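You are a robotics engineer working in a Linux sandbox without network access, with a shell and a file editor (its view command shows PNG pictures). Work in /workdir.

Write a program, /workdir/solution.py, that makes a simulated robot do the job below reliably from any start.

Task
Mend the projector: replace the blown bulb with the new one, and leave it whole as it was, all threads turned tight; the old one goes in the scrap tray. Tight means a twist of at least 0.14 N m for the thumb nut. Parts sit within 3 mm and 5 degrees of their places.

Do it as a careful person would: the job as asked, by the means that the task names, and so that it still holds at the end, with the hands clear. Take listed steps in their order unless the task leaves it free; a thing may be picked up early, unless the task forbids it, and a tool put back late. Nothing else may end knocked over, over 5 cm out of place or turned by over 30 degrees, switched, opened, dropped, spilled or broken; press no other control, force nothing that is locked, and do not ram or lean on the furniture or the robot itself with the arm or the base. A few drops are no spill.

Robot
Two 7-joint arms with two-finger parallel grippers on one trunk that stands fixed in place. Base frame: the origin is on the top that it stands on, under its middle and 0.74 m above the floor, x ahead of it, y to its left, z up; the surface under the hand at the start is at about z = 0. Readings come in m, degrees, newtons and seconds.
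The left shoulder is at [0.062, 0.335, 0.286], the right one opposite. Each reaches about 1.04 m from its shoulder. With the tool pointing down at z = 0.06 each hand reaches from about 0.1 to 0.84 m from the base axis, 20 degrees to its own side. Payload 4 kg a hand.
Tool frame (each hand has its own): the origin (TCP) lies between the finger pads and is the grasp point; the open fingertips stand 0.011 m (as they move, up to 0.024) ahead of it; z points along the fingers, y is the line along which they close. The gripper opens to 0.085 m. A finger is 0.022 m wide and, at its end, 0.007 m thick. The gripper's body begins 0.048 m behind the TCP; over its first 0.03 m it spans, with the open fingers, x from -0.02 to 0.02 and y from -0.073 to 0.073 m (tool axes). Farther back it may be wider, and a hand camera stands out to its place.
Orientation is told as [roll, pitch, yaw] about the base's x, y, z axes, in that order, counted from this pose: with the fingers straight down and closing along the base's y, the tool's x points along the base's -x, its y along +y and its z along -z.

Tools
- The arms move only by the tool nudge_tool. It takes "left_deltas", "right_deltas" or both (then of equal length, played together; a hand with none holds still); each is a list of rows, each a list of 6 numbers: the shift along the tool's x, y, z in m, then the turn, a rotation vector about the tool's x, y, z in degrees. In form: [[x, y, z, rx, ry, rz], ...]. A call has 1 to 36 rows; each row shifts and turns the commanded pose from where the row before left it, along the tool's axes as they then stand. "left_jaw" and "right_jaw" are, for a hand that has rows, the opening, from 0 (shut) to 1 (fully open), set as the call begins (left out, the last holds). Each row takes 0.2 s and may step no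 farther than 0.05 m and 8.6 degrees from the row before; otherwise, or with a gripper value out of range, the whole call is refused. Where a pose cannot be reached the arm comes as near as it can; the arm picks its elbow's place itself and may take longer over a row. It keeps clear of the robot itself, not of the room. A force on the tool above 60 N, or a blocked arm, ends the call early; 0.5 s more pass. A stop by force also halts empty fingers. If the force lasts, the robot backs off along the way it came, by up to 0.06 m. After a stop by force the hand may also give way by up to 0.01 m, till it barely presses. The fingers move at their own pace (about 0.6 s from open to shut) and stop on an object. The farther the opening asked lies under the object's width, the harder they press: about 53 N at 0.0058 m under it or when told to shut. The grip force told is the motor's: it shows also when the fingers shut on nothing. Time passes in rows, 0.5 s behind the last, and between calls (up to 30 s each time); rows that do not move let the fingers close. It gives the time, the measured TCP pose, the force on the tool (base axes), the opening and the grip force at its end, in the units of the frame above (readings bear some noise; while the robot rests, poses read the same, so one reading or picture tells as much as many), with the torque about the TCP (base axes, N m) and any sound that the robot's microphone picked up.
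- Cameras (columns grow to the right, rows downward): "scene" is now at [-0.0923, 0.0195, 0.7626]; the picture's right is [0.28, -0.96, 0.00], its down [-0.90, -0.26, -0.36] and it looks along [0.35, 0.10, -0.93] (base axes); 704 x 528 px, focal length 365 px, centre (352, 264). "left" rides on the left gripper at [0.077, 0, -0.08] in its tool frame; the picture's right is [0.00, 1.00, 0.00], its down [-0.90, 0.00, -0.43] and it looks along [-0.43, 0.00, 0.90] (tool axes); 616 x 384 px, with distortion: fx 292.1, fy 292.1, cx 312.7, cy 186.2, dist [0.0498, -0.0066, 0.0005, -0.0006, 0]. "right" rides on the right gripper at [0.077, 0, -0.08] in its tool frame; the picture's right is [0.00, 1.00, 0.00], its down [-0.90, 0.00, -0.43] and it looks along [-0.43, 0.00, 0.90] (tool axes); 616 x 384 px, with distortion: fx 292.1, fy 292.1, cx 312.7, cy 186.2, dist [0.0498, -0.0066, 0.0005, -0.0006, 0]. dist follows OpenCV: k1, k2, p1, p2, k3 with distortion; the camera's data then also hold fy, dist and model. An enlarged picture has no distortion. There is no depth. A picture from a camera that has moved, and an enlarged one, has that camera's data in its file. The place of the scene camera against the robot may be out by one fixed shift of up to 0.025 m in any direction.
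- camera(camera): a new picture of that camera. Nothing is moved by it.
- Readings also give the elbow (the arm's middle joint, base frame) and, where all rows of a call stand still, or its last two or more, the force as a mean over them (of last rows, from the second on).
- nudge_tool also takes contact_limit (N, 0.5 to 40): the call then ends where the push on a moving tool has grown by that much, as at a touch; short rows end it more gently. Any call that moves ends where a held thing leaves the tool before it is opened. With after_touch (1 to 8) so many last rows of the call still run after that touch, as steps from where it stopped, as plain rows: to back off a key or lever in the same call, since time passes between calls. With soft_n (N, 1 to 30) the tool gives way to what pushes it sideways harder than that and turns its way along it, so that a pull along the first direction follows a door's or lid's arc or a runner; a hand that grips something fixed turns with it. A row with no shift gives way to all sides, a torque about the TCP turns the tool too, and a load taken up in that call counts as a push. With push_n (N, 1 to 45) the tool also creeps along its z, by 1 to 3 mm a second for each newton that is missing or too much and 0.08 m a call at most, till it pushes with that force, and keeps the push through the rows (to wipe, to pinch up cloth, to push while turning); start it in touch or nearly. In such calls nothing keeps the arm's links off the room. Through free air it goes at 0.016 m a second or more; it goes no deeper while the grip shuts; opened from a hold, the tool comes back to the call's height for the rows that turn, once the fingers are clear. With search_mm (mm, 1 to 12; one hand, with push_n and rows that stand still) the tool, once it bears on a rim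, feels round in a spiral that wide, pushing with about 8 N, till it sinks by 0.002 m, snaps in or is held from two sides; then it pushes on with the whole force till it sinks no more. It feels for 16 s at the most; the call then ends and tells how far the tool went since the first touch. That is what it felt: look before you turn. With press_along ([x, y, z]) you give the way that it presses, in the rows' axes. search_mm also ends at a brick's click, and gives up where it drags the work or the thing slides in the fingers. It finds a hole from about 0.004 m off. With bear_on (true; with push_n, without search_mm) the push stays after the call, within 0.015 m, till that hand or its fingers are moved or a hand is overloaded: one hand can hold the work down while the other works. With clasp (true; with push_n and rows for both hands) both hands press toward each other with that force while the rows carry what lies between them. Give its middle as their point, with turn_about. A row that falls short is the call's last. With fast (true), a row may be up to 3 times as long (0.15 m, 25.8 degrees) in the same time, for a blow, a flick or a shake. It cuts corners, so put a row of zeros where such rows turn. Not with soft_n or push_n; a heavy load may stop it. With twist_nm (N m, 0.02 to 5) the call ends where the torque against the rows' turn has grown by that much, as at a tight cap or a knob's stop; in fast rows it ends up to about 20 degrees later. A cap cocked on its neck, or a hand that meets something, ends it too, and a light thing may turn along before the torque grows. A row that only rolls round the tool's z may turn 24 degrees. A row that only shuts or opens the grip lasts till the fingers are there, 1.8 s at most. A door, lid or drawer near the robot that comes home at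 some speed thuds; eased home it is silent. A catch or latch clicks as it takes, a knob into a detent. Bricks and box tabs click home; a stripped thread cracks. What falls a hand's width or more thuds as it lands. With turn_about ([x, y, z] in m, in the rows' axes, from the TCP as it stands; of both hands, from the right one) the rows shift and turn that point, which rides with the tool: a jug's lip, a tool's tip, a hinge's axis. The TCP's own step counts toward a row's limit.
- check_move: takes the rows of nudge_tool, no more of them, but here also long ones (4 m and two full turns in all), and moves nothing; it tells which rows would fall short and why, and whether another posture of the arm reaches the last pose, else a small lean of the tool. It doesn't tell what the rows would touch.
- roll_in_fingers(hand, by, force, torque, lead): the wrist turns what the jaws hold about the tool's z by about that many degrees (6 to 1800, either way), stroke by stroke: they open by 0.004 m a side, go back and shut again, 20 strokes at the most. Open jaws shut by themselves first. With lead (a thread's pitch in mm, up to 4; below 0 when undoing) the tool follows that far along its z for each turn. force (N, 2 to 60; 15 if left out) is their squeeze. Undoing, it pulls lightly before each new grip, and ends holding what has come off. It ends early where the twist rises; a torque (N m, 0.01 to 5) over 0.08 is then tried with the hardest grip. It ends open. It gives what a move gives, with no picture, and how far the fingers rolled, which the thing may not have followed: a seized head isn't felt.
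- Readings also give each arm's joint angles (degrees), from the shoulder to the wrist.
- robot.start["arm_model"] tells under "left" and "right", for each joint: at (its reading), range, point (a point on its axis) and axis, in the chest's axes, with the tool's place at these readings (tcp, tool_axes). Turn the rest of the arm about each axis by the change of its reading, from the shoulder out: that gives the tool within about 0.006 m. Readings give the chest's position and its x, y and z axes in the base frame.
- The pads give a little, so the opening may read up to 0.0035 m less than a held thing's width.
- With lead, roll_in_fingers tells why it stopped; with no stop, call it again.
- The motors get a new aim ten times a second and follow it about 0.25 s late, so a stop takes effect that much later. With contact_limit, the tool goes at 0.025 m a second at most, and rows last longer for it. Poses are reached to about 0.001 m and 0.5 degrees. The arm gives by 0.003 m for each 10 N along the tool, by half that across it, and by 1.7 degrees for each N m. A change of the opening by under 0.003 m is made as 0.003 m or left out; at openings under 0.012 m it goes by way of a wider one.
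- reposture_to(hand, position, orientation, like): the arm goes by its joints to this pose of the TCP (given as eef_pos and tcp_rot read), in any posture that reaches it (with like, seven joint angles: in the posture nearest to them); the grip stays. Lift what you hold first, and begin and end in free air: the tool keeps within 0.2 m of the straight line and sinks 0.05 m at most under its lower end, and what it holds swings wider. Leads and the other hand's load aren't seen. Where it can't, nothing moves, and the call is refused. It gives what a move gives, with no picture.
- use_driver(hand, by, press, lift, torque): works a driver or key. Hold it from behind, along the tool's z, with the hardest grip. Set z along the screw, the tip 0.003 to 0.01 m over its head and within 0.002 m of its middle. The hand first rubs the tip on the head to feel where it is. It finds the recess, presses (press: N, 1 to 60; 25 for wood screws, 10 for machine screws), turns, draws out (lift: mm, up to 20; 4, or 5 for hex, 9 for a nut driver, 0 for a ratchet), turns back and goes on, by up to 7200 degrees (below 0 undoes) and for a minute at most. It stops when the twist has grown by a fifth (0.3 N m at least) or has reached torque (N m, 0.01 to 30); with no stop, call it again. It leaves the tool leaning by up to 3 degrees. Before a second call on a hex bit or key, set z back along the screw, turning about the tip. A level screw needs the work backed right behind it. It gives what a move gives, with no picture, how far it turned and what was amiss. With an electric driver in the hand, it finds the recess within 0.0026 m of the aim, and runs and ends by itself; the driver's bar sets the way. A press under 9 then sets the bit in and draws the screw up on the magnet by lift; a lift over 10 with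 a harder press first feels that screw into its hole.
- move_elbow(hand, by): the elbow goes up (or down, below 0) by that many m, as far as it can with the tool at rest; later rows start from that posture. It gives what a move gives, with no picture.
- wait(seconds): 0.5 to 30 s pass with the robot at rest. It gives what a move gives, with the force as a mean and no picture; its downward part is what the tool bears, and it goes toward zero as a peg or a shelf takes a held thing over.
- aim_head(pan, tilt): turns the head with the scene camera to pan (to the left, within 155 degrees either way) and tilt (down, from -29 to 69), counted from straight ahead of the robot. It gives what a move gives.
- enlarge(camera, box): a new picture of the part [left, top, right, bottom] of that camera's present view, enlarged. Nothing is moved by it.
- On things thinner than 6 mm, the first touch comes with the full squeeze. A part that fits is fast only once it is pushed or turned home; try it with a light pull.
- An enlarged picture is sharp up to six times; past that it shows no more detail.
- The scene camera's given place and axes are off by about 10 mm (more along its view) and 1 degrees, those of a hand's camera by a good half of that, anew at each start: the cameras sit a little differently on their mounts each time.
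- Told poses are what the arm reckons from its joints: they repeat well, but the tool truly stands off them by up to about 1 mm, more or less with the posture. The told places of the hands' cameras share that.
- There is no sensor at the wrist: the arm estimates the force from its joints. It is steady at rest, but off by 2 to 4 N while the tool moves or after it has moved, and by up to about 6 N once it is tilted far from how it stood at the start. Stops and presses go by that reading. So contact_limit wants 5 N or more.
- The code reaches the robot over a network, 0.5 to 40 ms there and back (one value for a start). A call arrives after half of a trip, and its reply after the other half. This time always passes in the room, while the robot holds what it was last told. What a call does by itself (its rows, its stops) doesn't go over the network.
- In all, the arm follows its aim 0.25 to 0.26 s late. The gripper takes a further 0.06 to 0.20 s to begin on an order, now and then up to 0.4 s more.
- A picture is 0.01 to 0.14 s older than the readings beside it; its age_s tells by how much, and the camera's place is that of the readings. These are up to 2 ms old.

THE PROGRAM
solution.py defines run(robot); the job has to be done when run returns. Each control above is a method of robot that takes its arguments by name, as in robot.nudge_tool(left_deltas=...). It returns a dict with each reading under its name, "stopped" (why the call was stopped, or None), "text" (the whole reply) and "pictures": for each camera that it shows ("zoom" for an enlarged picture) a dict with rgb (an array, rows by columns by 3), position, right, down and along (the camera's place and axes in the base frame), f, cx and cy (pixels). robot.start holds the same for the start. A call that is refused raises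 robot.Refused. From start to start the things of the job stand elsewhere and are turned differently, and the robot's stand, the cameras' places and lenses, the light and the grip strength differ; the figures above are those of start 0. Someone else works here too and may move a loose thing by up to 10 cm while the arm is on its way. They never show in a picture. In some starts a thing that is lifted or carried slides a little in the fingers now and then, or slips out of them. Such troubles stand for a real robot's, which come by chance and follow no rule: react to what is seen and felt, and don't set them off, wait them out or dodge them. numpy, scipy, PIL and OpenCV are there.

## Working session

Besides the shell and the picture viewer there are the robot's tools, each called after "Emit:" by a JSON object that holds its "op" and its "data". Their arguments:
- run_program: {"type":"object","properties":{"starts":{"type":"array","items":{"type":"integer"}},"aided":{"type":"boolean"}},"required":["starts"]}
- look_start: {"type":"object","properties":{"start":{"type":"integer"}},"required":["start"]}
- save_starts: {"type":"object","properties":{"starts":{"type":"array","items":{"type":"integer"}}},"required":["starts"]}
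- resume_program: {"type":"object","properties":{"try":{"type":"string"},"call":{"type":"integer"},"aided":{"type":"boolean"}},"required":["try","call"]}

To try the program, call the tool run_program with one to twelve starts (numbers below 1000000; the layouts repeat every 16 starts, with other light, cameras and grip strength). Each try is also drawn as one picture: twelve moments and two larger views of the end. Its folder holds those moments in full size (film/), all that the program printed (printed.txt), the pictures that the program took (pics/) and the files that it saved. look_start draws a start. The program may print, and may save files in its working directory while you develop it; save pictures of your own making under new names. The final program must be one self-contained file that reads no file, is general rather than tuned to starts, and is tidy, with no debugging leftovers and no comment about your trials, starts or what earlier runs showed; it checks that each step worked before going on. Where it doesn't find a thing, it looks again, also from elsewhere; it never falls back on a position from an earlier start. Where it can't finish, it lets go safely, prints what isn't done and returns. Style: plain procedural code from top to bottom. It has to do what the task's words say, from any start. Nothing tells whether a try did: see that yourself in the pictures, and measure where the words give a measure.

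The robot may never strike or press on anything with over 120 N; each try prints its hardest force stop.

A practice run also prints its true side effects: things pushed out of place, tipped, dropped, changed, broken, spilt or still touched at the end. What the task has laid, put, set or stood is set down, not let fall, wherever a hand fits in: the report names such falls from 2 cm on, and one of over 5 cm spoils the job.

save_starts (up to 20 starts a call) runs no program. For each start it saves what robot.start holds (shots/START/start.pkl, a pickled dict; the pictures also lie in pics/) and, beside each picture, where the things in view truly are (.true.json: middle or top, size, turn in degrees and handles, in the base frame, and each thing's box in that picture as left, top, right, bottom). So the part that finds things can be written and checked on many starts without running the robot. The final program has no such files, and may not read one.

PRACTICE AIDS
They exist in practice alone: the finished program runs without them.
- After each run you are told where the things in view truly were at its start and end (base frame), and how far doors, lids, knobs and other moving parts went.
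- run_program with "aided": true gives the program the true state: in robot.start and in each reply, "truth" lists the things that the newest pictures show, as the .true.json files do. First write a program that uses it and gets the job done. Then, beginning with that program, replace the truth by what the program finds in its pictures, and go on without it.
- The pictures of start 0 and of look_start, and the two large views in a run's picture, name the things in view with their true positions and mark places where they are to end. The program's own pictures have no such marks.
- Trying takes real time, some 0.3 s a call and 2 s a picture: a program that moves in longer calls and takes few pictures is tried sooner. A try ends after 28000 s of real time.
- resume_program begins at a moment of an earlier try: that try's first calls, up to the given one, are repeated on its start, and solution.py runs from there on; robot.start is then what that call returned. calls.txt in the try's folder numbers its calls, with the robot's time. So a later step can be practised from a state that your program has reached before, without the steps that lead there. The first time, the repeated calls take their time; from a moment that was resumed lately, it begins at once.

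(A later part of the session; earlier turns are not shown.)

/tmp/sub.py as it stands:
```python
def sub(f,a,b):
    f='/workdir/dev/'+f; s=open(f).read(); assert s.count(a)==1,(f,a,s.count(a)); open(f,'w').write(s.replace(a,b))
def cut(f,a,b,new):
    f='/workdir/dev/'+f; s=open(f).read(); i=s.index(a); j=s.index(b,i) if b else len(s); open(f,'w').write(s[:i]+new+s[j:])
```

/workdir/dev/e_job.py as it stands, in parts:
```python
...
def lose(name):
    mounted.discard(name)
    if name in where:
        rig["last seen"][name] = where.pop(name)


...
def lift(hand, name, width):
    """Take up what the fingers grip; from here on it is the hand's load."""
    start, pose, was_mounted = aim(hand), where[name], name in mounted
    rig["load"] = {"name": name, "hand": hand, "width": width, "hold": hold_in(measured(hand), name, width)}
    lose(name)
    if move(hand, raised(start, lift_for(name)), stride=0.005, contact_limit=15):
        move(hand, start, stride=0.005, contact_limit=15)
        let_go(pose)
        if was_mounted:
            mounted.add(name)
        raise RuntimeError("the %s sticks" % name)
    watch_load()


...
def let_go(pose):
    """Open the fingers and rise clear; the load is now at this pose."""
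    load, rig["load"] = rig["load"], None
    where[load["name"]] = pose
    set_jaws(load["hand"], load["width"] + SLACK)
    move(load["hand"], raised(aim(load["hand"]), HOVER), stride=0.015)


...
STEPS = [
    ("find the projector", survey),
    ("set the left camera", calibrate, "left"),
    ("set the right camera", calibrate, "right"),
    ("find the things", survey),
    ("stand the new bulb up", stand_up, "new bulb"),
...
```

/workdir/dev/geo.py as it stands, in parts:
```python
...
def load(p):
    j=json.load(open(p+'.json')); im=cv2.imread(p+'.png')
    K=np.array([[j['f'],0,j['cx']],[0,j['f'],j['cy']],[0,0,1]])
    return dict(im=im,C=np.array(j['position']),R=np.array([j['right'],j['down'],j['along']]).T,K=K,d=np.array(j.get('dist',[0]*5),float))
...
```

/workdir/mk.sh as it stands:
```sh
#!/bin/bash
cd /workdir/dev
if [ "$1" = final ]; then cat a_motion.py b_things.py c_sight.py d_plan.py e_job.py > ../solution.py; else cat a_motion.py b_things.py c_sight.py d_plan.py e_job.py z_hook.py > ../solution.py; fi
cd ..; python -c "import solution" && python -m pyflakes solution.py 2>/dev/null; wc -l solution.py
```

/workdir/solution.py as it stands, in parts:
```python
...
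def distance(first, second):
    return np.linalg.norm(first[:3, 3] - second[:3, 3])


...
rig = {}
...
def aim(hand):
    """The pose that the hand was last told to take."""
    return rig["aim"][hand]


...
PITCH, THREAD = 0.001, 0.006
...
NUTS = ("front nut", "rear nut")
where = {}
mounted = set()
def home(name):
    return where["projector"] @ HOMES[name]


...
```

View /workdir/runs/039_start208/film.png

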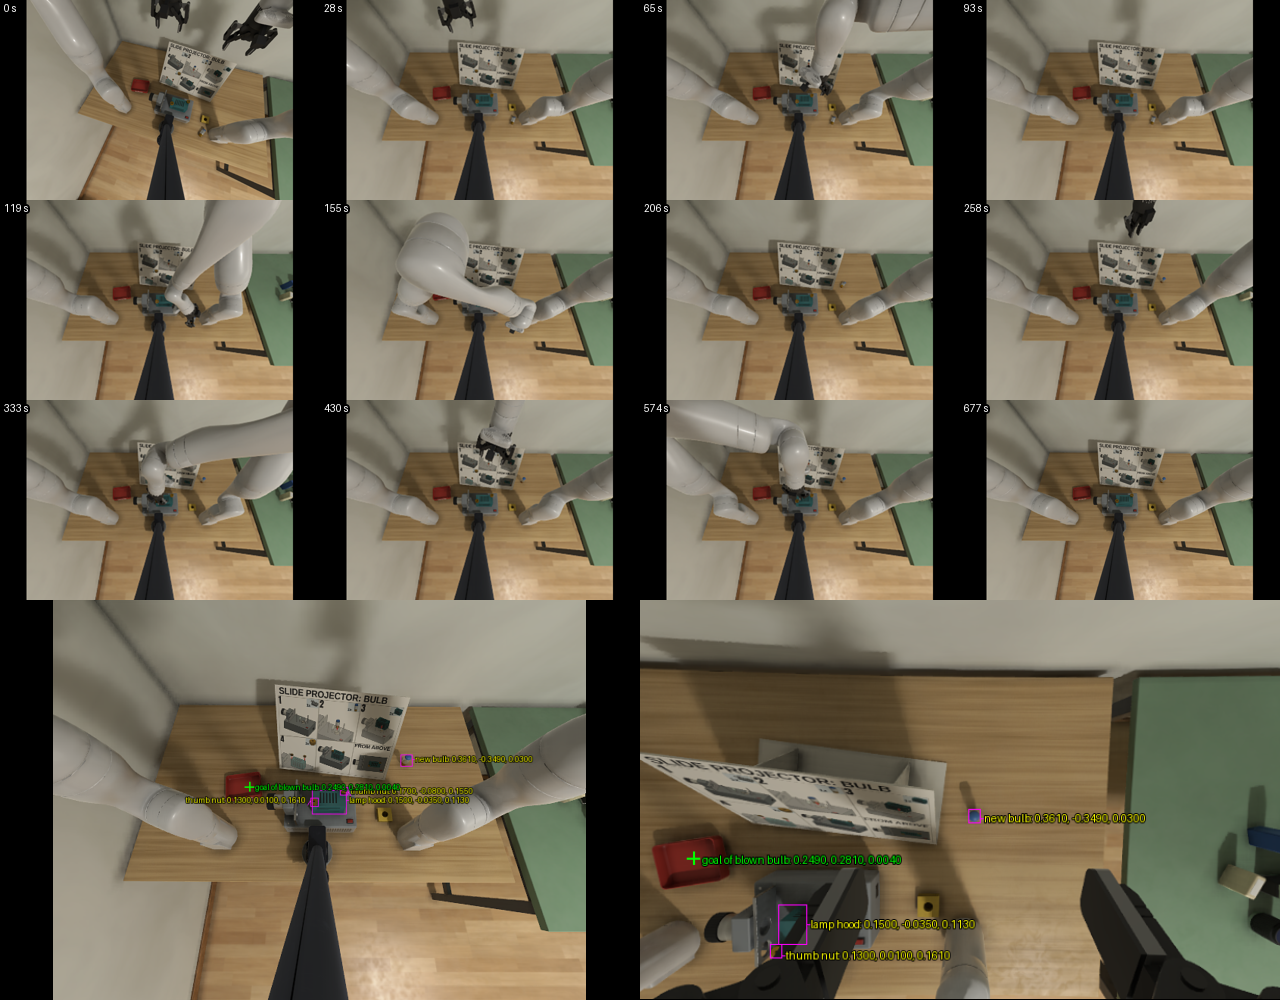

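```bash
cd /workdir && cat dev/a_motion.py dev/b_things.py; cat dev/z_hook.py
```

```text
"""Mend the projector: nuts off, hood off, old bulb to the tray, new bulb in, hood on, nuts tight.

Lengths are in m, angles in degrees, and poses are 4 x 4 matrices in the base frame.
A step that goes wrong raises RuntimeError; it is then begun again from a fresh look.
"""
import heapq
import itertools

import cv2
import numpy as np
from scipy.optimize import least_squares
from scipy.spatial.distance import cdist
from scipy.spatial.transform import Rotation

# ----------------------------------------------------------------------------- poses

FINGERS_DOWN = np.diag([1.0, -1.0, -1.0, 1.0])
HALF_TURN = np.diag([-1.0, -1.0, 1.0, 1.0])


def shift(x=0.0, y=0.0, z=0.0):
    pose = np.eye(4)
    pose[:3, 3] = x, y, z
    return pose


def turn(axis, degrees):
    i, j = {"x": (1, 2), "y": (2, 0), "z": (0, 1)}[axis]
    cos, sin = np.cos(np.radians(degrees)), np.sin(np.radians(degrees))
    pose = np.eye(4)
    pose[i, i], pose[i, j], pose[j, i], pose[j, j] = cos, -sin, sin, cos
    return pose


def step(row):
    """The pose change of a row: a shift, then a rotation vector."""
    pose = shift(*row[:3])
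    pose[:3, :3] = cv2.Rodrigues(np.radians(np.array(row[3:], float)))[0]
    return pose


def row_between(first, second):
    change = np.linalg.inv(first) @ second
    return np.r_[change[:3, 3], Rotation.from_matrix(change[:3, :3]).as_rotvec(degrees=True)]


def apply(pose, points):
    return np.asarray(points) @ pose[:3, :3].T + pose[:3, 3]


def bearing(vector):
    return np.degrees(np.arctan2(vector[1], vector[0]))


def distance(first, second):
    return np.linalg.norm(first[:3, 3] - second[:3, 3])


def raised(pose, height):
    return shift(z=height) @ pose


def tool_pose(point, heading, lean=0.0):
    """Fingers down at a point, the camera toward the heading; a lean above 0 lowers the camera."""
    return shift(*point) @ turn("z", heading) @ turn("y", lean) @ FINGERS_DOWN


# ----------------------------------------------------------------------------- the arms

SIDE = {"left": 1, "right": -1}
UPPER_ARM, FOREARM, WRIST_TO_TCP = 0.421, 0.3145, 0.3095
JOINT_LIMITS = np.array([170, 120, 170, 142, 170, 113, 170])
FULL_OPENING = 0.085
HAND_CAMERA = (0.077, 0, -0.08)

rig = {}


def shoulder(hand):
    return np.array([0.06, 0.33 * SIDE[hand], 0.286])


def other(hand):
    return "left" if hand == "right" else "right"


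def outward(hand, point):
    """The heading at which the last joint is in the middle of its range."""
    return bearing(np.asarray(point)[:2] - shoulder(hand)[:2])


def links(hand, joints):
    """Elbow, wrist and tool pose at these joint angles."""
    side = SIDE[hand]
    elbow = (shift(*shoulder(hand)) @ turn("z", -side * joints[0]) @ turn("y", joints[1])
             @ shift(z=UPPER_ARM))
    wrist = elbow @ turn("z", side * joints[2]) @ turn("y", joints[3]) @ shift(z=FOREARM)
    tool = (wrist @ turn("z", side * joints[4]) @ turn("y", joints[5]) @ turn("z", side * joints[6])
            @ shift(z=WRIST_TO_TCP) @ HALF_TURN)
    return elbow[:3, 3], wrist[:3, 3], tool


def posture(hand, pose, like=np.zeros(7)):
    """Joint angles for a tool pose with the elbow straight up, or None if it is out of reach."""
    span = pose[:3, 3] - WRIST_TO_TCP * pose[:3, 2] - shoulder(hand)
    length = np.linalg.norm(span)
    if not 0.2 < length < UPPER_ARM + FOREARM - 0.015 or np.hypot(span[0], span[1]) < 0.1:
        return None
    bend = np.arccos((length ** 2 - UPPER_ARM ** 2 - FOREARM ** 2) / (2 * UPPER_ARM * FOREARM))
    tip = np.arccos(span[2] / length) - np.arcsin(FOREARM * np.sin(bend) / length)
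    swing, tip, bend = bearing(span), np.degrees(tip), np.degrees(bend)
    hand_turn = (turn("z", swing) @ turn("y", tip + bend)).T @ pose @ HALF_TURN
    options = []
    for flip in (0, 180):
        roll = (bearing(hand_turn[:3, 2]) + flip + 180) % 360 - 180
        rest = turn("z", -roll) @ hand_turn
        pitch = np.degrees(np.arctan2(rest[0, 2], rest[2, 2]))
        spin = bearing((turn("y", -pitch) @ rest)[:3, 0])
        side = SIDE[hand]
        joints = np.array([-side * swing, tip, 0, bend, side * roll, pitch, side * spin])
        if abs(swing) < 125 and (np.abs(joints) < JOINT_LIMITS).all():
            options.append(joints)
    return min(options, key=lambda q: abs(q[4]) + 0.5 * abs(q[4] - like[4]), default=None)


def fingertip(width):
    """How far the fingertips stand ahead of the TCP at this opening."""
    return np.sqrt(0.0572 ** 2 - (width / 2 - 0.005) ** 2) - 0.0328


def finger_balls(width):
    """Balls (x, y, z, radius) in the tool frame that cover both fingers."""
    pad, tip = width / 2, fingertip(width)
    quarter = [(0.0075, pad + 0.0035, tip - 0.0035, 0.005), (0.0075, pad + 0.0035, tip - 0.012, 0.005),
               (0.0075, pad + 0.005, tip - 0.022, 0.007), (0.0065, pad + 0.01, tip - 0.036, 0.011),
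               (0.0065, pad + 0.0255, tip - 0.051, 0.011), (0.013, pad + 0.006, tip - 0.048, 0.009),
               (0.005, pad / 2 + 0.04, -0.056, 0.016), (0.004, 0.054, -0.078, 0.02)]
    return np.array([(a * x, b * y, z, r) for x, y, z, r in quarter for a in (1, -1) for b in (1, -1)])


HAND_BALLS = np.array([
    (0, 0.02, -0.073, 0.029), (0, -0.02, -0.073, 0.029), (0, 0, -0.11, 0.048), (0, 0, -0.15, 0.052),
    (-0.04, 0, -0.107, 0.033), (0.072, 0.01, -0.092, 0.031), (0.072, -0.01, -0.092, 0.031),
    (0.048, 0.025, -0.175, 0.036), (0.048, -0.025, -0.175, 0.036), (0, 0, -0.2, 0.058),
    (0, 0, -0.25, 0.06), (0, 0, -0.31, 0.068)])
MAST_BALLS = np.array([(-0.01 - 0.105 * t, 0, 0.13 + 0.47 * t, 0.03) for t in np.linspace(-0.1, 1.1, 20)]
                      + [(-0.11, 0, 0.76, 0.1)])


def placed(pose, balls):
    return np.c_[apply(pose, balls[:, :3]), balls[:, 3]]


def rod(start, end, radius, count):
    return np.c_[np.linspace(start, end, count), np.full(count, radius)]


def column_balls(hand):
    return rod(shoulder(hand) * [1, 1, 0], shoulder(hand), 0.048, 13)


def arm_balls(hand, joints):
    elbow, wrist, _ = links(hand, joints)
    return np.r_[rod(shoulder(hand), elbow, 0.068, 8), rod(elbow, wrist, 0.064, 6)]


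def robot_balls(hand):
    """Balls that cover one whole arm as it stands."""
    gripper = np.r_[HAND_BALLS, finger_balls(reading(hand, "gripper_width"))]
    return np.r_[column_balls(hand), arm_balls(hand, reading(hand, "joint angles")),
                 placed(measured(hand), gripper)]


# ----------------------------------------------------------------------------- commands


def command(name, **arguments):
    reply = getattr(rig["robot"], name)(**arguments)
    if "clock" in reply:
        rig["now"] = reply
    return reply


def reading(hand, name):
    return np.array(rig["now"][hand + "_" + name])


def measured(hand):
    pose = shift(*reading(hand, "eef_pos"))
    angles = Rotation.from_euler("xyz", reading(hand, "tcp_rot"), degrees=True)
    pose[:3, :3] = angles.as_matrix() @ np.diag([-1.0, 1.0, -1.0])
    return pose


def aim(hand):
    """The pose that the hand was last told to take."""
    return rig["aim"][hand]


def rows_through(hand, poses):
    """Rows from the present aim through these poses, as finely rounded as the robot takes them."""
    rows, at = [], aim(hand)
    for pose in poses:
        row = row_between(at, pose)
        rows.append(np.r_[row[:3].round(4), row[3:].round(1)].tolist())
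        at = at @ step(rows[-1])
    return rows, at


def stopped_as_asked(hand, reply):
    """True for a stop by a touch that was asked for; any other stop is a trouble."""
    why = reply["stopped"] or ("out of reach" if "out of reach" in reply["text"] else None)
    if why:
        rig["aim"][hand] = measured(hand)
        if "asked" not in why:
            raise RuntimeError("the %s hand stopped: %s" % (hand, why))
    return bool(why)


def play(hand, poses, width=None, **limits):
    """Move through the poses, a row each. Returns whether one of the limits ended the move."""
    for first in range(0, len(poses), 36):
        rows, end = rows_through(hand, poses[first:first + 36])
        arguments = {hand + "_deltas": rows, **limits}
        if width is not None:
            arguments[hand + "_jaw"] = float(np.clip(width / FULL_OPENING, 0, 1))
        reply = command("nudge_tool", **arguments)
        rig["aim"][hand] = end
        if stopped_as_asked(hand, reply):
            return True
    return False


def line(first, second, stride=0.03, sweep=8.0):
    row = row_between(first, second)
    count = int(np.ceil(max(1, np.linalg.norm(row[:3]) / stride, np.linalg.norm(row[3:]) / sweep)))
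    return [first @ step(row * (i + 1) / count) for i in range(count)]


def move(hand, pose, width=None, stride=0.03, **limits):
    return play(hand, line(aim(hand), pose, stride), width, **limits)


def set_jaws(hand, width):
    play(hand, [aim(hand)], width)
    return float(reading(hand, "gripper_width"))


def spin(hand, degrees, advance=0.0, width=None):
    """Turn about the tool's z while advancing along it; the jaws are set before the turn."""
    count = int(np.ceil(abs(degrees) / 12))
    parts = np.arange(0 if width is not None else 1, count + 1) / count
    poses = [aim(hand) @ shift(z=advance * part) @ turn("z", degrees * part) for part in parts]
    play(hand, poses, width)


def reposture(hand, pose, joints):
    angles = Rotation.from_matrix(pose[:3, :3] @ np.diag([-1.0, 1.0, -1.0])).as_euler("xyz", degrees=True)
    reply = command("reposture_to", hand=hand, position=pose[:3, 3].round(4).tolist(),
                    orientation=angles.round(2).tolist(), like=joints.round(1).tolist())
    rig["aim"][hand] = pose
    stopped_as_asked(hand, reply)


# ----------------------------------------------------------------------------- the things
# A shape has a frame at its middle, z along its axis (the projector's is on the table under the
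# hood, x toward the lens). Its "parts" are convex coloured pieces to find it by, "outlines" and
# "details" serve to fit it, and "blocks" are the boxes that the robot has to keep clear of.


def box(x, y, z):
    return np.array(list(itertools.product(x, y, z)), float)


def turned(*profile, x=0.0):
    """The points of a round part about a vertical axis, from pairs of radius and height."""
    angles = np.linspace(0, 2 * np.pi, 24, endpoint=False)
    return np.array([(x + r * np.cos(a), r * np.sin(a), z) for r, z in profile for a in angles])


def solid(half, parts, details=(), **more):
    blocks = np.array([[(-h, h) for h in half]])
    return {"half": half, "parts": parts, "outlines": parts, "details": list(details), "blocks": blocks, **more}


DECK, HOOD_TOP, POST_TOP, SOCKET_TOP, TRAY_FLOOR = 0.078, 0.148, 0.159, 0.092, 0.004
PITCH, THREAD = 0.001, 0.006
BULB_BASE = (turned((0.0097, -0.03), (0.0097, -0.0115)), "brass")
BULB_GLASS = turned((0.0105, -0.0115), (0.0125, -0.007), (0.0125, 0.0205))
BULB_CAP = turned((0.0125, 0.0205), (0.0122, 0.0235), (0.009, 0.0275), (0.003, 0.03))
BULB = {"width": 0.025, "pinch": 0.011, "waist": 0.007, "foot": (0.02, -0.024), "round": True}
TRAY_OUTLINE = np.concatenate([turned((0.011, 0.014), (0.006, -0.014)) + corner
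                               for corner in box((-0.054, 0.054), (-0.039, 0.039), (0,))])

KNURL = turned((0.0103, -0.0035), (0.011, -0.0028), (0.011, 0.0068), (0.0103, 0.0075))
COLLAR = turned((0.0074, -0.0075), (0.0074, -0.0035))
NUT = solid((0.011, 0.011, 0.0075), [(KNURL, "brass"), (COLLAR, "brass")],
            [(turned((0.0036, z)), "dark") for z in (0.0074, -0.0074)], outlines=[(np.r_[KNURL, COLLAR], "brass")],
            width=0.0218, pinch=0.0065, waist=0.0, round=True)
NEW_BULB = solid((0.0125, 0.0125, 0.03), [(BULB_CAP, "blue"), BULB_BASE, (BULB_GLASS, "grey")], **BULB)
OLD_BULB = solid((0.0125, 0.0125, 0.03), [BULB_BASE, (np.r_[turned((0.0105, -0.0115)), BULB_CAP], "dark")], **BULB)
TOP_SLOTS = [(box((x - 0.0017, x + 0.0017), (-0.0164, 0.0164), (0.0354,)), "slot")
             for x in 0.0015 + 0.0097 * np.arange(-2.5, 3)]
SIDE_SLOTS = [(box((-0.036, 0.036), (y,), (z - 0.0015, z + 0.0015)), "slot")
              for y in (-0.0274, 0.0274) for z in 0.003 + 0.008 * np.arange(-2, 3)]
HOOD = solid((0.052, 0.027, 0.035), [(box((-0.052, 0.052), (-0.027, 0.027), (-0.035, 0.035)), "teal")],
             TOP_SLOTS + SIDE_SLOTS, width=0.054, pinch=0.013, round=False)
HOLDER = solid((0.025, 0.025, 0.009), [(box((-0.025, 0.025), (-0.025, 0.025), (-0.009, 0.009)), "brass")],
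               round=False)
TRAY = solid((0.065, 0.05, 0.014), [(TRAY_OUTLINE, "red")], round=False, blocks=np.array([
    [(-0.065, -0.057), (-0.05, 0.05), (-0.014, 0.014)], [(0.057, 0.065), (-0.05, 0.05), (-0.014, 0.014)],
    [(-0.065, 0.065), (-0.05, -0.042), (-0.014, 0.014)], [(-0.065, 0.065), (0.042, 0.05), (-0.014, 0.014)],
    [(-0.065, 0.065), (-0.05, 0.05), (-0.014, TRAY_FLOOR - 0.014)]]))
CASE = [(box((-0.0812, -0.0628), (0.0478, 0.0606), (0.080, 0.083)), "red"),
        (box((-0.094, 0.141), (-0.074, 0.074), (0, DECK - 0.001)), "grey")]
PROJECTOR = {
    "parts": CASE, "outlines": CASE, "details": [], "round": False,
    "blocks": np.array([
        [(-0.095, 0.142), (-0.075, 0.075), (0, DECK)], [(0.1, 0.108), (-0.07, 0.07), (0, 0.137)],
        [(0.108, 0.193), (-0.036, 0.036), (0.07, 0.146)], [(-0.084, -0.06), (0.046, 0.062), (0, 0.088)],
        [(0.0425, 0.0475), (0.0175, 0.0225), (0, POST_TOP)],
        [(-0.0475, -0.0425), (-0.0225, -0.0175), (0, POST_TOP)],
        [(0.019, 0.027), (-0.017, 0.017), (0, 0.13)], [(-0.04, -0.03), (-0.017, 0.017), (0, 0.13)]])}
SOCKET_RING = (turned((0.0158, DECK), (0.0158, SOCKET_TOP - 0.001), x=-0.008), "light")
MAST_BLOCKS = np.array([
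    [(-0.046, 0.046), (-0.046, 0.046), (0, 0.06)], [(-0.028, 0.028), (-0.054, 0.054), (0, 0.06)],
    [(-0.1, 0.072), (-0.03, 0.03), (0, 0.115)]])

SHAPES = {"projector": PROJECTOR, "hood": HOOD, "front nut": NUT, "rear nut": NUT, "old bulb": OLD_BULB,
          "new bulb": NEW_BULB, "tray": TRAY, "holder": HOLDER}
HOMES = {"hood": shift(0, 0, 0.113), "front nut": shift(0.0452, 0.0201, 0.1555),
         "rear nut": shift(-0.0452, -0.0201, 0.1555), "old bulb": shift(-0.008, 0, 0.108),
         "new bulb": shift(-0.008, 0, 0.108)}
NUTS = ("front nut", "rear nut")

where = {}
mounted = set()


def home(name):
    return where["projector"] @ HOMES[name]


def upright(pose):
    return pose[2, 2] > 0.8


def hull_points(name):
    return np.concatenate([points for points, _ in SHAPES[name]["parts"]])


def pieces(name, kind):
    """The parts, outlines or details of a thing; the projector's take in what is mounted on it in sight."""
    own = list(SHAPES[name][kind])
    if name == "projector":
        riders = [rider for rider in ("hood",) + NUTS if rider in mounted]
        own = [(apply(HOMES[rider], points), colour)
               for rider in riders for points, colour in SHAPES[rider][kind]] + own
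        if kind == "details" and "hood" not in mounted:
            own.append(SOCKET_RING)
    return own


def within(name, point, half_x, half_y, middle=0.0):
    if name not in where:
        return False
    x, y, _ = apply(np.linalg.inv(where[name]), point)
    return abs(x - middle) < half_x and abs(y) < half_y


def ground(name, point):
    """The height of the surface on which a loose thing would rest at a point."""
    if name in ("projector", "tray", "holder"):
        return 0.0
    if name != "hood" and within("hood", point, 0.052, 0.027):
        return where["hood"][2, 3] + HOOD["half"][2]
    if within("projector", point, 0.118, 0.075, 0.0235):
        return DECK
    return TRAY_FLOOR if within("tray", point, 0.06, 0.045) else 0.0


def grounded(name, attitude):
    """A thing turned in this way, with its middle over the origin and its lowest point on the table."""
    return shift(z=-apply(attitude, hull_points(name))[:, 2].min()) @ attitude


def resting_poses(name):
    """The ways in which a thing can rest over the origin."""
    shape = SHAPES[name]
    if shape["round"]:
        steep, slant = ((0, 180), (45, 90)) if shape is NUT else ((0,), (90,))
        attitudes = ([turn("y", tilt) for tilt in steep]
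                     + [turn("z", yaw) @ turn("y", tilt) for tilt in slant for yaw in range(0, 360, 20)])
    elif shape is HOOD:
        attitudes = [turn("z", yaw) @ turn(axis, tilt) for yaw in range(0, 360, 15)
                     for axis, tilt in (("y", 0), ("y", 90), ("y", 180), ("x", 90))]
    else:
        attitudes = [turn("z", yaw) for yaw in (range(0, 360, 10) if shape is PROJECTOR else range(0, 180, 15))]
    return [grounded(name, attitude) for attitude in attitudes]




# ---- development logging
import sys, time, traceback
LOG = open('log.txt', 'w', buffering=1)
def log(*a): print(*a, file=LOG)
np.set_printoptions(precision=4, suppress=True, linewidth=200)
PIC = [0]; TRUTH = {}
NAMES = {'hood': 'lamp hood', 'new bulb': 'new bulb', 'old bulb': 'blown', 'front nut': 'thumb nut', 'rear nut': 'thumb nut', 'tray': 'scrap tray', 'holder': 'bulb holder'}
def true_of(name, near):
    c = [t for t in TRUTH.get('now', []) if NAMES.get(name, '?') in t['name'] and 'centre' in t and not t['name'].startswith('goal')]
    return min(c, key=lambda t: np.linalg.norm(np.array(t['centre']) - near), default=None)
def compare(tag, name, pose):
    t = true_of(name, pose[:3, 3])
    if t: log('      TRUE', tag, name, 'true-mine mm', ((np.array(t['centre']) - pose[:3, 3]) * 1e3).round(1), 'yaw', t.get('yaw'), 'tilt', t.get('tilt'), 'mine yaw %.0f tilt %.0f' % (bearing(pose[:3, 0]) if upright(pose) else bearing(-pose[:3, 2]), np.degrees(np.arccos(np.clip(pose[2, 2], -1, 1)))))
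import pickle
SNAPF = open('snaps.pkl', 'wb')
def SNAP(n, cam, st, r):
    pickle.dump({'n': n, 'camera': cam, 'stack': st, 'where': dict(where), 'mounted': set(mounted), 'truth': r.get('truth'), 'rig': {k: ({a: b for a, b in v.items() if a not in ('pictures', 'text', 'truth')} if k == 'now' else v) for k, v in rig.items() if k != 'robot'}, 'room': dict(room) if 'free' in room and room['free'] is not TRUTH.get('room') and not TRUTH.update(room=room['free']) else None}, SNAPF); SNAPF.flush()
def command(name, **a):
    st = [f.name for f in traceback.extract_stack()[:-1]]
    st = st[len(st) - st[::-1].index('attempt'):] if 'attempt' in st else st[-2:]
    st = '>'.join(n for n in st if n not in ('play', 'move', '<genexpr>', 'reposture', 'wrapped'))
    try: r = getattr(rig['robot'], name)(**a)
    except rig['robot'].Refused as e:
        log('REFUSED', st, name, a if name != 'nudge_tool' else '', e); raise
    if 'clock' in r: rig['now'] = r
    if name in ('camera', 'enlarge'):
        PIC[0] += 1; TRUTH['now'] = r.get('truth') or []
        log('   pic %d %s %s %s' % (PIC[0], name, a['camera'], st))
        SNAP(PIC[0], a['camera'], st, r)
        if rig['load']: compare('load', rig['load']['name'], measured(rig['load']['hand']) @ rig['load']['hold'])
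        return r
    h = a.get('hand') or next((h for h in SIDE if h + '_deltas' in a), rig['hand'] or 'left')
    extra = [l for l in r['text'].split('\n') if not l.startswith(('left_', 'right_', 'clock', 'chest', 'head', 'left joints', 'right joints', 'stopped', 'truth'))]
    log('%6.1f %s %s %s %s F%s M%.2f w%.1f g%.0f q%s %s %s' % (r['clock'], st, h[0], (reading(h, 'eef_pos') * 1e3).round(1).tolist(), reading(h, 'tcp_rot').tolist(), reading(h, 'wrist_force').round().astype(int).tolist(), reading(h, 'moment')[2], 1e3 * reading(h, 'gripper_width'), reading(h, 'grasp_force'), reading(h, 'joint angles').round().astype(int).tolist(), ('STOP ' + r['stopped'][:110]) if r['stopped'] else '', ' ; '.join(extra)[:220]))
    return r
def hook(fname, after):
    f = globals()[fname]
    def wrapped(*a, **k):
        r = f(*a, **k); after(r, *a, **k); return r
    globals()[fname] = wrapped
def _sight(r, view, name):
    log('      sight', name, 'moved', (row_between(np.linalg.inv(r) @ where[name], where[name]) * [1e3, 1e3, 1e3, 1, 1, 1]).round(1), 'like %.2f' % likeness(view, name, where[name])); compare('sight', name, where[name])
hook('sight', _sight)
def _seek(r, view, name):
    log('      seek', name, view['camera'], None if r is None else r[:3, 3].round(3))
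    if r is not None: compare('seek', name, r)
hook('seek', _seek)
def _sp(r, view):
    p = where['projector']; q = fit([view], 'projector', p, p, (0.005, 0.005, 0, 0, 0, 2))
    log('      projector fit', (row_between(p, q)[[0, 1, 5]] * [1e3, 1e3, 1]).round(1), 'like %.2f' % likeness(view, 'projector', q))
hook('sight_projector', _sp)
hook('fit_projector', lambda r, v, *a, **k: log('      CAL', v[0]['camera'], len(v), (rig['camera error'][v[0]['camera']] * [1e3, 1e3, 1e3, 1, 1, 1]).round(2), r[:2, 3].round(4), round(bearing(r[:3, 0]), 2)))
hook('lower', lambda r, *a: log('      LOWER', rig['load']['name'], round(r * 1e3, 1)))
hook('watch_load', lambda r: compare('watched', rig['load']['name'], measured(rig['load']['hand']) @ rig['load']['hold']) if rig['load']['name'] == 'hood' else None)
_seated = seated
def seated(hand, name):
    look(hand); a = true_of(name, home(name)[:3, 3])
    if a and PROBE:
        start = aim(hand); set_jaws(hand, 0); spin(hand, 40); set_jaws(hand, 0.031); look(hand); b = true_of(name, home(name)[:3, 3]); rig['aim'][hand] = measured(hand); move(hand, start)
        log('      PROBE nut turned further by', (a['yaw'] - b['yaw'] + 180) % 360 - 180, 'z', a['centre'][2])
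    return _seated(hand, name)
PROBE = False
hook('turning_room', lambda r, *a: log('      ARC', r))
_attempt = attempt
def attempt(action, *a):
    log('=== STEP', action.__name__, *a)
    def wrapped(*b):
        try: return action(*b)
        except (RuntimeError, rig['robot'].Refused) as e:
            log('!!! TROUBLE', e); raise
    try: return _attempt(wrapped, *a)
    except Exception:
        log(traceback.format_exc()); print(traceback.format_exc()[-250:]); raise SystemExit(0)
```

```bash
cd /workdir && ls -l --time-style=full-iso runs/039_start2*/printed.txt | awk '{print $7,$9}'; ls -ld --time-style=full-iso runs/039_start205 runs/039_start205/solution.py; ls -l --time-style=full-iso runs/039_start205/pics | sed -n 2,3p; sed -n 150,330p runs/039_start208/calls.txt | awk '{printf "%s:%s:%s  ", $1,$2,substr($4,1,5)}'; echo; ls runs/039_start208/pics | grep png | tail -30 | tr '\n' ' '; cat pn.py; uptime
```

```text
08:20:03.272639869 runs/039_start205/printed.txt
08:22:48.863266870 runs/039_start206/printed.txt
08:24:24.423271438 runs/039_start207/printed.txt
08:07:12.491222105 runs/039_start208/printed.txt
08:24:53.699272838 runs/039_start209/printed.txt
08:19:49.675627538 runs/039_start210/printed.txt
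08:24:11.171270805 runs/039_start211/printed.txt
08:24:42.927272323 runs/039_start212/printed.txt
08:23:17.723268250 runs/039_start213/printed.txt
08:23:39.859269308 runs/039_start214/printed.txt
08:20:48.627261122 runs/039_start215/printed.txt
08:18:42.563255095 runs/039_start216/printed.txt
drwxr-xr-x 4 agent agent  4096 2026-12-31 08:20:28.311260151 +0000 runs/039_start205
-rw-r--r-- 1 agent agent 88475 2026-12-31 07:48:50.804476598 +0000 runs/039_start205/solution.py
-rw-r--r-- 1 agent agent    274 1970-01-01 00:00:00.000000000 +0000 000_left.json
-rw-r--r-- 1 agent agent 278871 1970-01-01 00:00:00.000000000 +0000 000_left.png
150:323.8:nudge  151:324.7:nudge  152:328.6:nudge  153:333.1:nudge  154:334.2:nudge  155:338.2:nudge  156:342.6:nudge  157:343.9:nudge  158:347.9:nudge  159:352.2:nudge  160:353.1:nudge  161:357.0:nudge  162:361.7:nudge  163:362.4:nudge  164:363.6:nudge  165:367.5:nudge  166:368.2:nudge  167:368.9:nudge  168:370.7:nudge  169:372.2:wait  170:373.2:nudge  171:378.5:nudge  172:378.5:camer  173:378.8:enlar  174:384.3:repos  175:389.3:repos  176:390.8:nudge  177:390.9:camer  178:390.9:enlar  179:395.8:repos  180:396.5:nudge  181:396.5:camer  182:396.5:enlar  183:399.1:repos  184:399.8:nudge  185:399.8:camer  186:399.8:enlar  187:403.9:repos  188:407.8:repos  189:409.1:repos  190:409.8:nudge  191:409.8:camer  192:409.9:enlar  193:430.3:repos  194:433.6:repos  195:436.8:repos  196:438.0:nudge  197:440.5:repos  198:442.7:repos  199:443.4:nudge  200:443.4:camer  201:444.3:nudge  202:447.2:nudge  203:448.6:nudge  204:449.6:nudge  205:450.3:nudge  206:451.7:nudge  207:453.0:nudge  208:454.5:wait  209:455.8:nudge  210:462.3:repos  211:463.0:nudge  212:463.1:camer  213:463.9:nudge  214:466.9:nudge  215:468.0:nudge  216:469.0:nudge  217:469.8:nudge  218:470.7:nudge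  219:472.0:nudge  220:473.5:wait  221:474.8:nudge  222:484.1:repos  223:484.8:nudge  224:484.8:camer  225:485.7:nudge  226:488.6:nudge  227:489.7:nudge  228:490.8:nudge  229:491.5:nudge  230:492.6:nudge  231:493.9:nudge  232:495.4:wait  233:496.8:nudge  234:505.9:repos  235:506.6:nudge  236:506.7:camer  237:507.5:nudge  238:510.4:nudge  239:511.5:nudge  240:512.7:nudge  241:513.4:nudge  242:514.3:nudge  243:515.8:nudge  244:517.3:wait  245:518.6:nudge  246:528.5:repos  247:529.2:nudge  248:529.3:camer  249:530.1:nudge  250:533.0:nudge  251:534.1:nudge  252:535.2:nudge  253:536.0:nudge  254:536.9:nudge  255:538.4:nudge  256:539.9:wait  257:541.2:nudge  258:551.1:repos  259:551.8:nudge  260:551.8:camer  261:552.6:nudge  262:555.6:nudge  263:556.7:nudge  264:557.8:nudge  265:558.5:nudge  266:559.6:nudge  267:560.9:nudge  268:562.5:wait  269:563.8:nudge  270:573.5:repos  271:574.2:nudge  272:574.2:camer  273:575.1:nudge  274:578.0:nudge  275:578.9:nudge  276:580.0:nudge  277:580.7:nudge  278:581.6:nudge  279:582.9:nudge  280:584.5:wait  281:585.8:nudge  282:593.0:repos  283:593.7:nudge  284:593.8:camer  285:596.8:nudge  286:597.9:nudge  287:599.0:nudge  288:599.7:nudge  289:600.8:nudge  290:602.3:nudge  291:603.8:wait  292:605.2:nudge  293:614.7:repos  294:615.4:nudge  295:615.4:camer  296:616.3:nudge  297:619.2:nudge  298:620.4:nudge  299:621.4:nudge  300:622.1:nudge  301:623.0:nudge  302:624.4:nudge  303:625.9:wait  304:627.2:nudge  305:636.7:repos  306:637.5:nudge  307:637.5:camer  308:638.3:nudge  309:641.2:nudge  310:642.3:nudge  311:643.4:nudge  312:644.1:nudge  313:645.1:nudge  314:646.6:nudge  315:648.1:wait  316:649.4:nudge  317:659.1:repos  318:659.8:nudge  319:659.8:camer  320:660.7:nudge  321:663.6:nudge  322:664.7:nudge  323:665.8:nudge  324:666.5:nudge  325:668.1:nudge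  326:669.4:nudge  327:670.9:wait  328:672.2:nudge  329:674.9:repos  330:677.3:repos  
078_zoom.png 088_right.png 103_left.png 119_left.png 120_left.png 132_right.png 147_right.png 148_right.png 157_right.png 206_right.png 207_zoom.png 212_right.png 213_zoom.png 216_right.png 217_zoom.png 220_right.png 221_zoom.png 226_right.png 227_zoom.png 236_left.png 249_left.png 262_left.png 274_left.png 287_left.png 300_left.png 313_left.png 325_left.png 337_left.png 350_left.png 362_left.png import sys,glob,cv2,numpy as np,json
run=sys.argv[1]; ims=[]
for n in sys.argv[2].split(','):
    p=[f for f in glob.glob('/workdir/runs/%s/pics/*.png'%run) if int(f.split('/')[-1].split('_')[0])==int(n)][0]
    im=cv2.resize(cv2.imread(p),(462,288),interpolation=cv2.INTER_AREA); cv2.putText(im,p.split('/')[-1],(5,18),0,0.55,(0,255,0),1); ims.append(im)
while len(ims)%4: ims.append(0*ims[0])
cv2.imwrite('/workdir/pics/a.png',np.vstack([np.hstack(ims[i:i+4]) for i in range(0,len(ims),4)]))
 09:54:09 up 1 day,  9:49,  0 users,  load average: 0.04, 0.01, 0.00
```

```bash
cd /workdir && cat dev/t68.py; timeout 200 python dev/t68.py 039_start206; ls -lt pics | head -3
```

```text
for f in ('a_motion','b_things','c_sight','d_plan','e_job','off'): exec(open('/workdir/dev/'+f+'.py').read())
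ims=[]
for run in sys.argv[1:]:
    r='/workdir/runs/'+run; P=true_projector(startno(r)); tip=apply(P,[-0.008,0,0.135]); best=[]
    for p in pics(r):
        if 'zoom' in p or 'scene' in p: continue
        j=loadpic(p); d=tip-np.array(j['position']); z=d@j['along']
        if not 0.08<z<0.3: continue
        u=int(j['cx']+j['f']*(d@j['right'])/z); v=int(j['cy']+j['f']*(d@j['down'])/z)
        if not(30<u<586 and 30<v<354): continue
        c=j['rgb'][v-6:v+7,u-6:u+7].reshape(-1,3).astype(float); blue=np.mean((c[:,2]>1.35*c[:,1])&(c[:,2]>1.7*c[:,0]))
        if blue>0.2: best.append((p,j))
    if not best: print(run,'no picture with a blue tip at the socket'); continue
    p,j=best[-1]; im=j['rgb'][...,::-1].copy(); cv2.putText(im,run+' '+p.split('/')[-1],(5,18),0,0.55,(0,255,0),1); ims.append(im); print(run,len(best),p.split('/')[-1])
cv2.imwrite('/workdir/pics/a.png',tile(ims,3))
039_start206 5 412_left.png
total 18212
-rw-r--r-- 1 agent agent  290070 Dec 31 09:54 a.png
-rw-r--r-- 1 agent agent   10592 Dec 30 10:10 L15.png
```

View /workdir/pics/a.png

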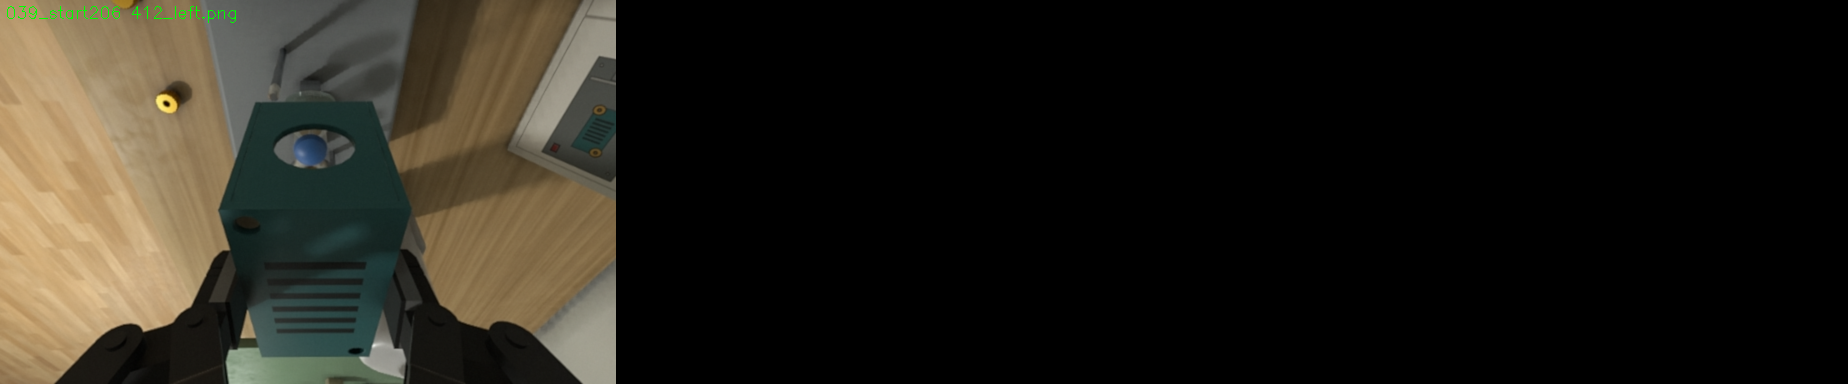

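```bash
cd /workdir && rm -rf dev_bak8 && cp -r dev dev_bak8 && python - <<'E'
exec(open('/tmp/sub.py').read())
sub('e_job.py','''    """Take up what the fingers grip; from here on it is the hand's load."""
    start, pose, was_mounted = aim(hand), where[name], name in mounted
''','''    """Take up what the fingers grip; from here on it is the hand's load.
    A nut that sticks on its post is on the thread, and counts as mounted."""
    start, pose = aim(hand), where[name]
    in_place = name in mounted or (name in NUTS and distance(pose, home(name)) < 0.012)
''')
sub('e_job.py','''        let_go(pose)
        if was_mounted:
''','''        let_go(home(name) if in_place else pose)
        if in_place:
''')
E
diff dev_bak8/e_job.py dev/e_job.py; ./mk.sh final && cp solution.py /tmp/final_v5.py && md5sum solution.py && ./mk.sh && cat >> solution.py <<'E'

def as_after_slip():
    rig["rise"]["front nut"] = THREAD
    lose("front nut")
STEPS[4:] = [("slip", as_after_slip), ("take the front nut off", take_nut_off, "front nut"), ("hands away", retire)]
E
python -c "import solution"
```

```text
330,331c330,333
<     """Take up what the fingers grip; from here on it is the hand's load."""
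<     start, pose, was_mounted = aim(hand), where[name], name in mounted
---
>     """Take up what the fingers grip; from here on it is the hand's load.
>     A nut that sticks on its post is on the thread, and counts as mounted."""
>     start, pose = aim(hand), where[name]
>     in_place = name in mounted or (name in NUTS and distance(pose, home(name)) < 0.012)
336,337c338,339
<         let_go(pose)
<         if was_mounted:
---
>         let_go(home(name) if in_place else pose)
>         if in_place:
1974 solution.py
9e54a39a26bb9b04fb9b508748b1087b  solution.py
2049 solution.py
```

Emit:
{"op": "resume_program", "data": {"try": "039_start208", "call": 195}}

```text
start 208: the program ran to its end; ended at 656 s after 129 calls; force stops 0; side effects: none; picture: runs/040_start208/film.png
truly, at the start (base frame, m): lamp hood middle [0.15, -0.035, 0.113], turned -90.0 degrees; new bulb middle [0.045, -0.24, 0.013], turned 155.0 degrees; thumb nut middle [0.13, 0.01, 0.155], turned -90.0 degrees; thumb nut middle [0.17, -0.08, 0.155], turned -90.0 degrees; proj scrap top [0.249, 0.281, 0.004], turned -81.0 degrees; leaflet middle [0.405, -0.066, 0.133], turned -97.0 degrees
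truly, at the end (base frame, m): lamp hood middle [0.15, -0.035, 0.113], turned -90.0 degrees; new bulb middle [0.361, -0.349, 0.03], turned -49.0 degrees; thumb nut middle [0.239, -0.23, 0.008], turned -167.0 degrees; thumb nut middle [0.17, -0.08, 0.155], turned -90.0 degrees; proj scrap top [0.249, 0.281, 0.004], turned -81.0 degrees
Trouble: the front nut sticks
The projector is mended.
```

```bash
cd /workdir && cp /tmp/final_v5.py solution.py && md5sum solution.py && d=$(ls -dt runs/*_start208* | head -1) && echo $d && sed -n '/STEP take_nut_off/,$p' $d/log.txt | grep -v "pic \|travel" | cut -c1-230 | head -50
```

```text
9e54a39a26bb9b04fb9b508748b1087b  solution.py
runs/040_start208
=== STEP take_nut_off front nut
      seek front nut right [0.13  0.005 0.159]
      sight front nut moved [3.  1.2 0.  0.  0.  0. ] like 0.71
 589.6 take_nut_off>clear_away>pick_up>reach>true_up l [129.1, 12.6, 239.9] [0.0, 0.1, 104.8] F[0, 0, 0] M0.12 w34.4 g0 q[74, 7, -4, 112, 0, 60, -3]  
 592.6 take_nut_off>clear_away>pick_up>reach>feel_down l [129.3, 12.3, 180.4] [0.0, 0.1, 104.8] F[0, 0, -1] M0.09 w34.4 g0 q[74, 12, -4, 119, 1, 49, -4]  
 593.5 take_nut_off>clear_away>pick_up>grasp>set_jaws l [129.8, 12.5, 180.6] [-0.1, 0.1, 104.8] F[1, 0, 0] M0.09 w22.1 g50 q[74, 12, -4, 119, 1, 49, -4]  
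 594.6 take_nut_off>clear_away>pick_up>lift l [129.8, 12.5, 180.5] [0.0, 0.0, 104.8] F[3, 2, -1] M0.16 w21.6 g50 q[74, 12, -4, 119, 1, 49, -4] STOP stopped in row 3 (left hand): the force on the tool changed by as much as was aske
 595.3 take_nut_off>clear_away>pick_up>lift l [129.8, 12.5, 180.5] [0.0, 0.1, 105.4] F[7, 2, -1] M0.12 w21.6 g51 q[74, 12, -4, 119, 1, 49, -4]  
 596.8 take_nut_off>clear_away>pick_up>lift>let_go>set_jaws l [129.8, 12.5, 180.5] [0.1, 0.1, 105.3] F[1, 1, -1] M0.12 w34.4 g0 q[74, 12, -4, 119, 1, 49, -4]  
 598.1 take_nut_off>clear_away>pick_up>lift>let_go l [127.7, 12.9, 240.2] [0.1, 0.1, 105.4] F[1, -1, -3] M0.16 w34.4 g0 q[73, 7, -5, 112, 1, 60, -4]  
!!! TROUBLE the front nut sticks
 599.7 recover l [127.8, 12.8, 240.1] [0.1, 0.1, 105.3] F[1, -1, -3] M0.16 w34.4 g0 q[73, 7, -5, 112, 1, 61, -4]  
 601.0 recover l [127.6, 12.9, 260.0] [0.1, 0.1, 105.3] F[-1, 1, -3] M-0.03 w34.4 g0 q[73, 6, -5, 110, 0, 64, -4]  
      ARC ('left', np.float64(-147.64850145889633), np.float64(52.351498541103666))
      projector fit [-0.6 -0.1  0.3] like 0.79
      sight front nut moved [-0.  0.  0.  0.  0. -0.] like 0.66
 607.2 take_nut_off>reach_nut>reach>feel_down l [130.1, 11.3, 180.2] [0.1, -0.1, 132.1] F[-1, 0, -2] M0.10 w34.4 g0 q[74, 12, -4, 119, 1, 49, -30]  
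 609.7 take_nut_off>reach_nut>spin l [129.6, 11.4, 180.5] [0.0, 0.3, 32.2] F[-1, 1, -1] M0.05 w30.4 g0 q[60, 14, -21, 118, 6, 49, 64]  
 610.6 take_nut_off>grasp>set_jaws l [130.0, 10.3, 180.5] [-0.2, 0.3, 32.2] F[0, -1, -1] M0.09 w21.6 g51 q[60, 14, -21, 118, 6, 49, 64]  
 614.6 take_nut_off>spin l [130.0, 10.3, 180.1] [0.3, 0.0, -127.9] F[0, -1, -2] M-0.23 w22.1 g50 q[89, 12, 13, 119, -4, 49, -126]  
 615.3 take_nut_off>comes_off l [130.2, 11.1, 183.1] [0.1, 0.2, -127.4] F[-2, -3, -3] M0.06 w22.1 g50 q[89, 12, 14, 119, -3, 50, -126]  
 616.0 take_nut_off>comes_off l [130.3, 10.8, 180.1] [0.1, 0.2, -127.7] F[1, 0, -2] M0.04 w22.1 g51 q[89, 12, 13, 119, -3, 49, -126]  
 619.0 take_nut_off>lift l [129.8, 10.5, 240.5] [0.1, 0.2, -127.7] F[-1, 2, -2] M0.00 w22.1 g51 q[89, 7, 13, 112, -2, 61, -128]  
 640.5 take_nut_off>set_on_table>lower>feel_down l [239.5, -230.2, 40.9] [0.2, 0.4, 100.2] F[-1, 1, -3] M0.07 w22.1 g51 q[71, 53, -1, 74, 1, 53, 7]  
 643.2 take_nut_off>set_on_table>lower>feel_down l [239.6, -229.8, 26.2] [0.2, 0.4, 100.2] F[-1, 2, -2] M0.20 w22.1 g51 q[71, 54, -1, 75, 1, 51, 7] STOP stopped in row 11 (left hand): the force on the tool changed by as much as wa
      LOWER front nut 0.1
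 644.1 take_nut_off>set_on_table>let_go>set_jaws l [239.6, -229.7, 26.1] [0.2, 0.3, 100.2] F[0, 2, -2] M0.18 w34.9 g0 q[71, 54, -1, 75, 1, 51, 7]  
 645.4 take_nut_off>set_on_table>let_go l [239.0, -229.6, 85.9] [0.2, 0.4, 100.2] F[0, 1, -2] M0.11 w34.9 g0 q[71, 49, -2, 73, 1, 58, 7]  
      sight front nut moved [0.6 1.4 0.  0.  0.  0. ] like 0.92
=== STEP retire
```

```bash
cd /workdir && md5sum solution.py /tmp/final_v5.py && grep -c "truth\|pickle\|hook\|as_after" solution.py; tail -5 solution.py
```

```text
9e54a39a26bb9b04fb9b508748b1087b  solution.py
9e54a39a26bb9b04fb9b508748b1087b  /tmp/final_v5.py
0
                attempt(let_go_here)
            attempt(retire)
            print("Not done:", "; ".join(what for what, *_ in STEPS[index:-1]))
            return
    print("The projector is mended.")
```

```bash
cd /workdir && cp runs/039_start205/solution.py solution.py && md5sum solution.py /tmp/final_v4.py && grep -c "truth\|pickle\|hook\|as_after" solution.py; python -c "import solution; print(callable(solution.run))"
```

```text
b18b7f88acfbfa86d44441faba08cb79  solution.py
b18b7f88acfbfa86d44441faba08cb79  /tmp/final_v4.py
0
True
```

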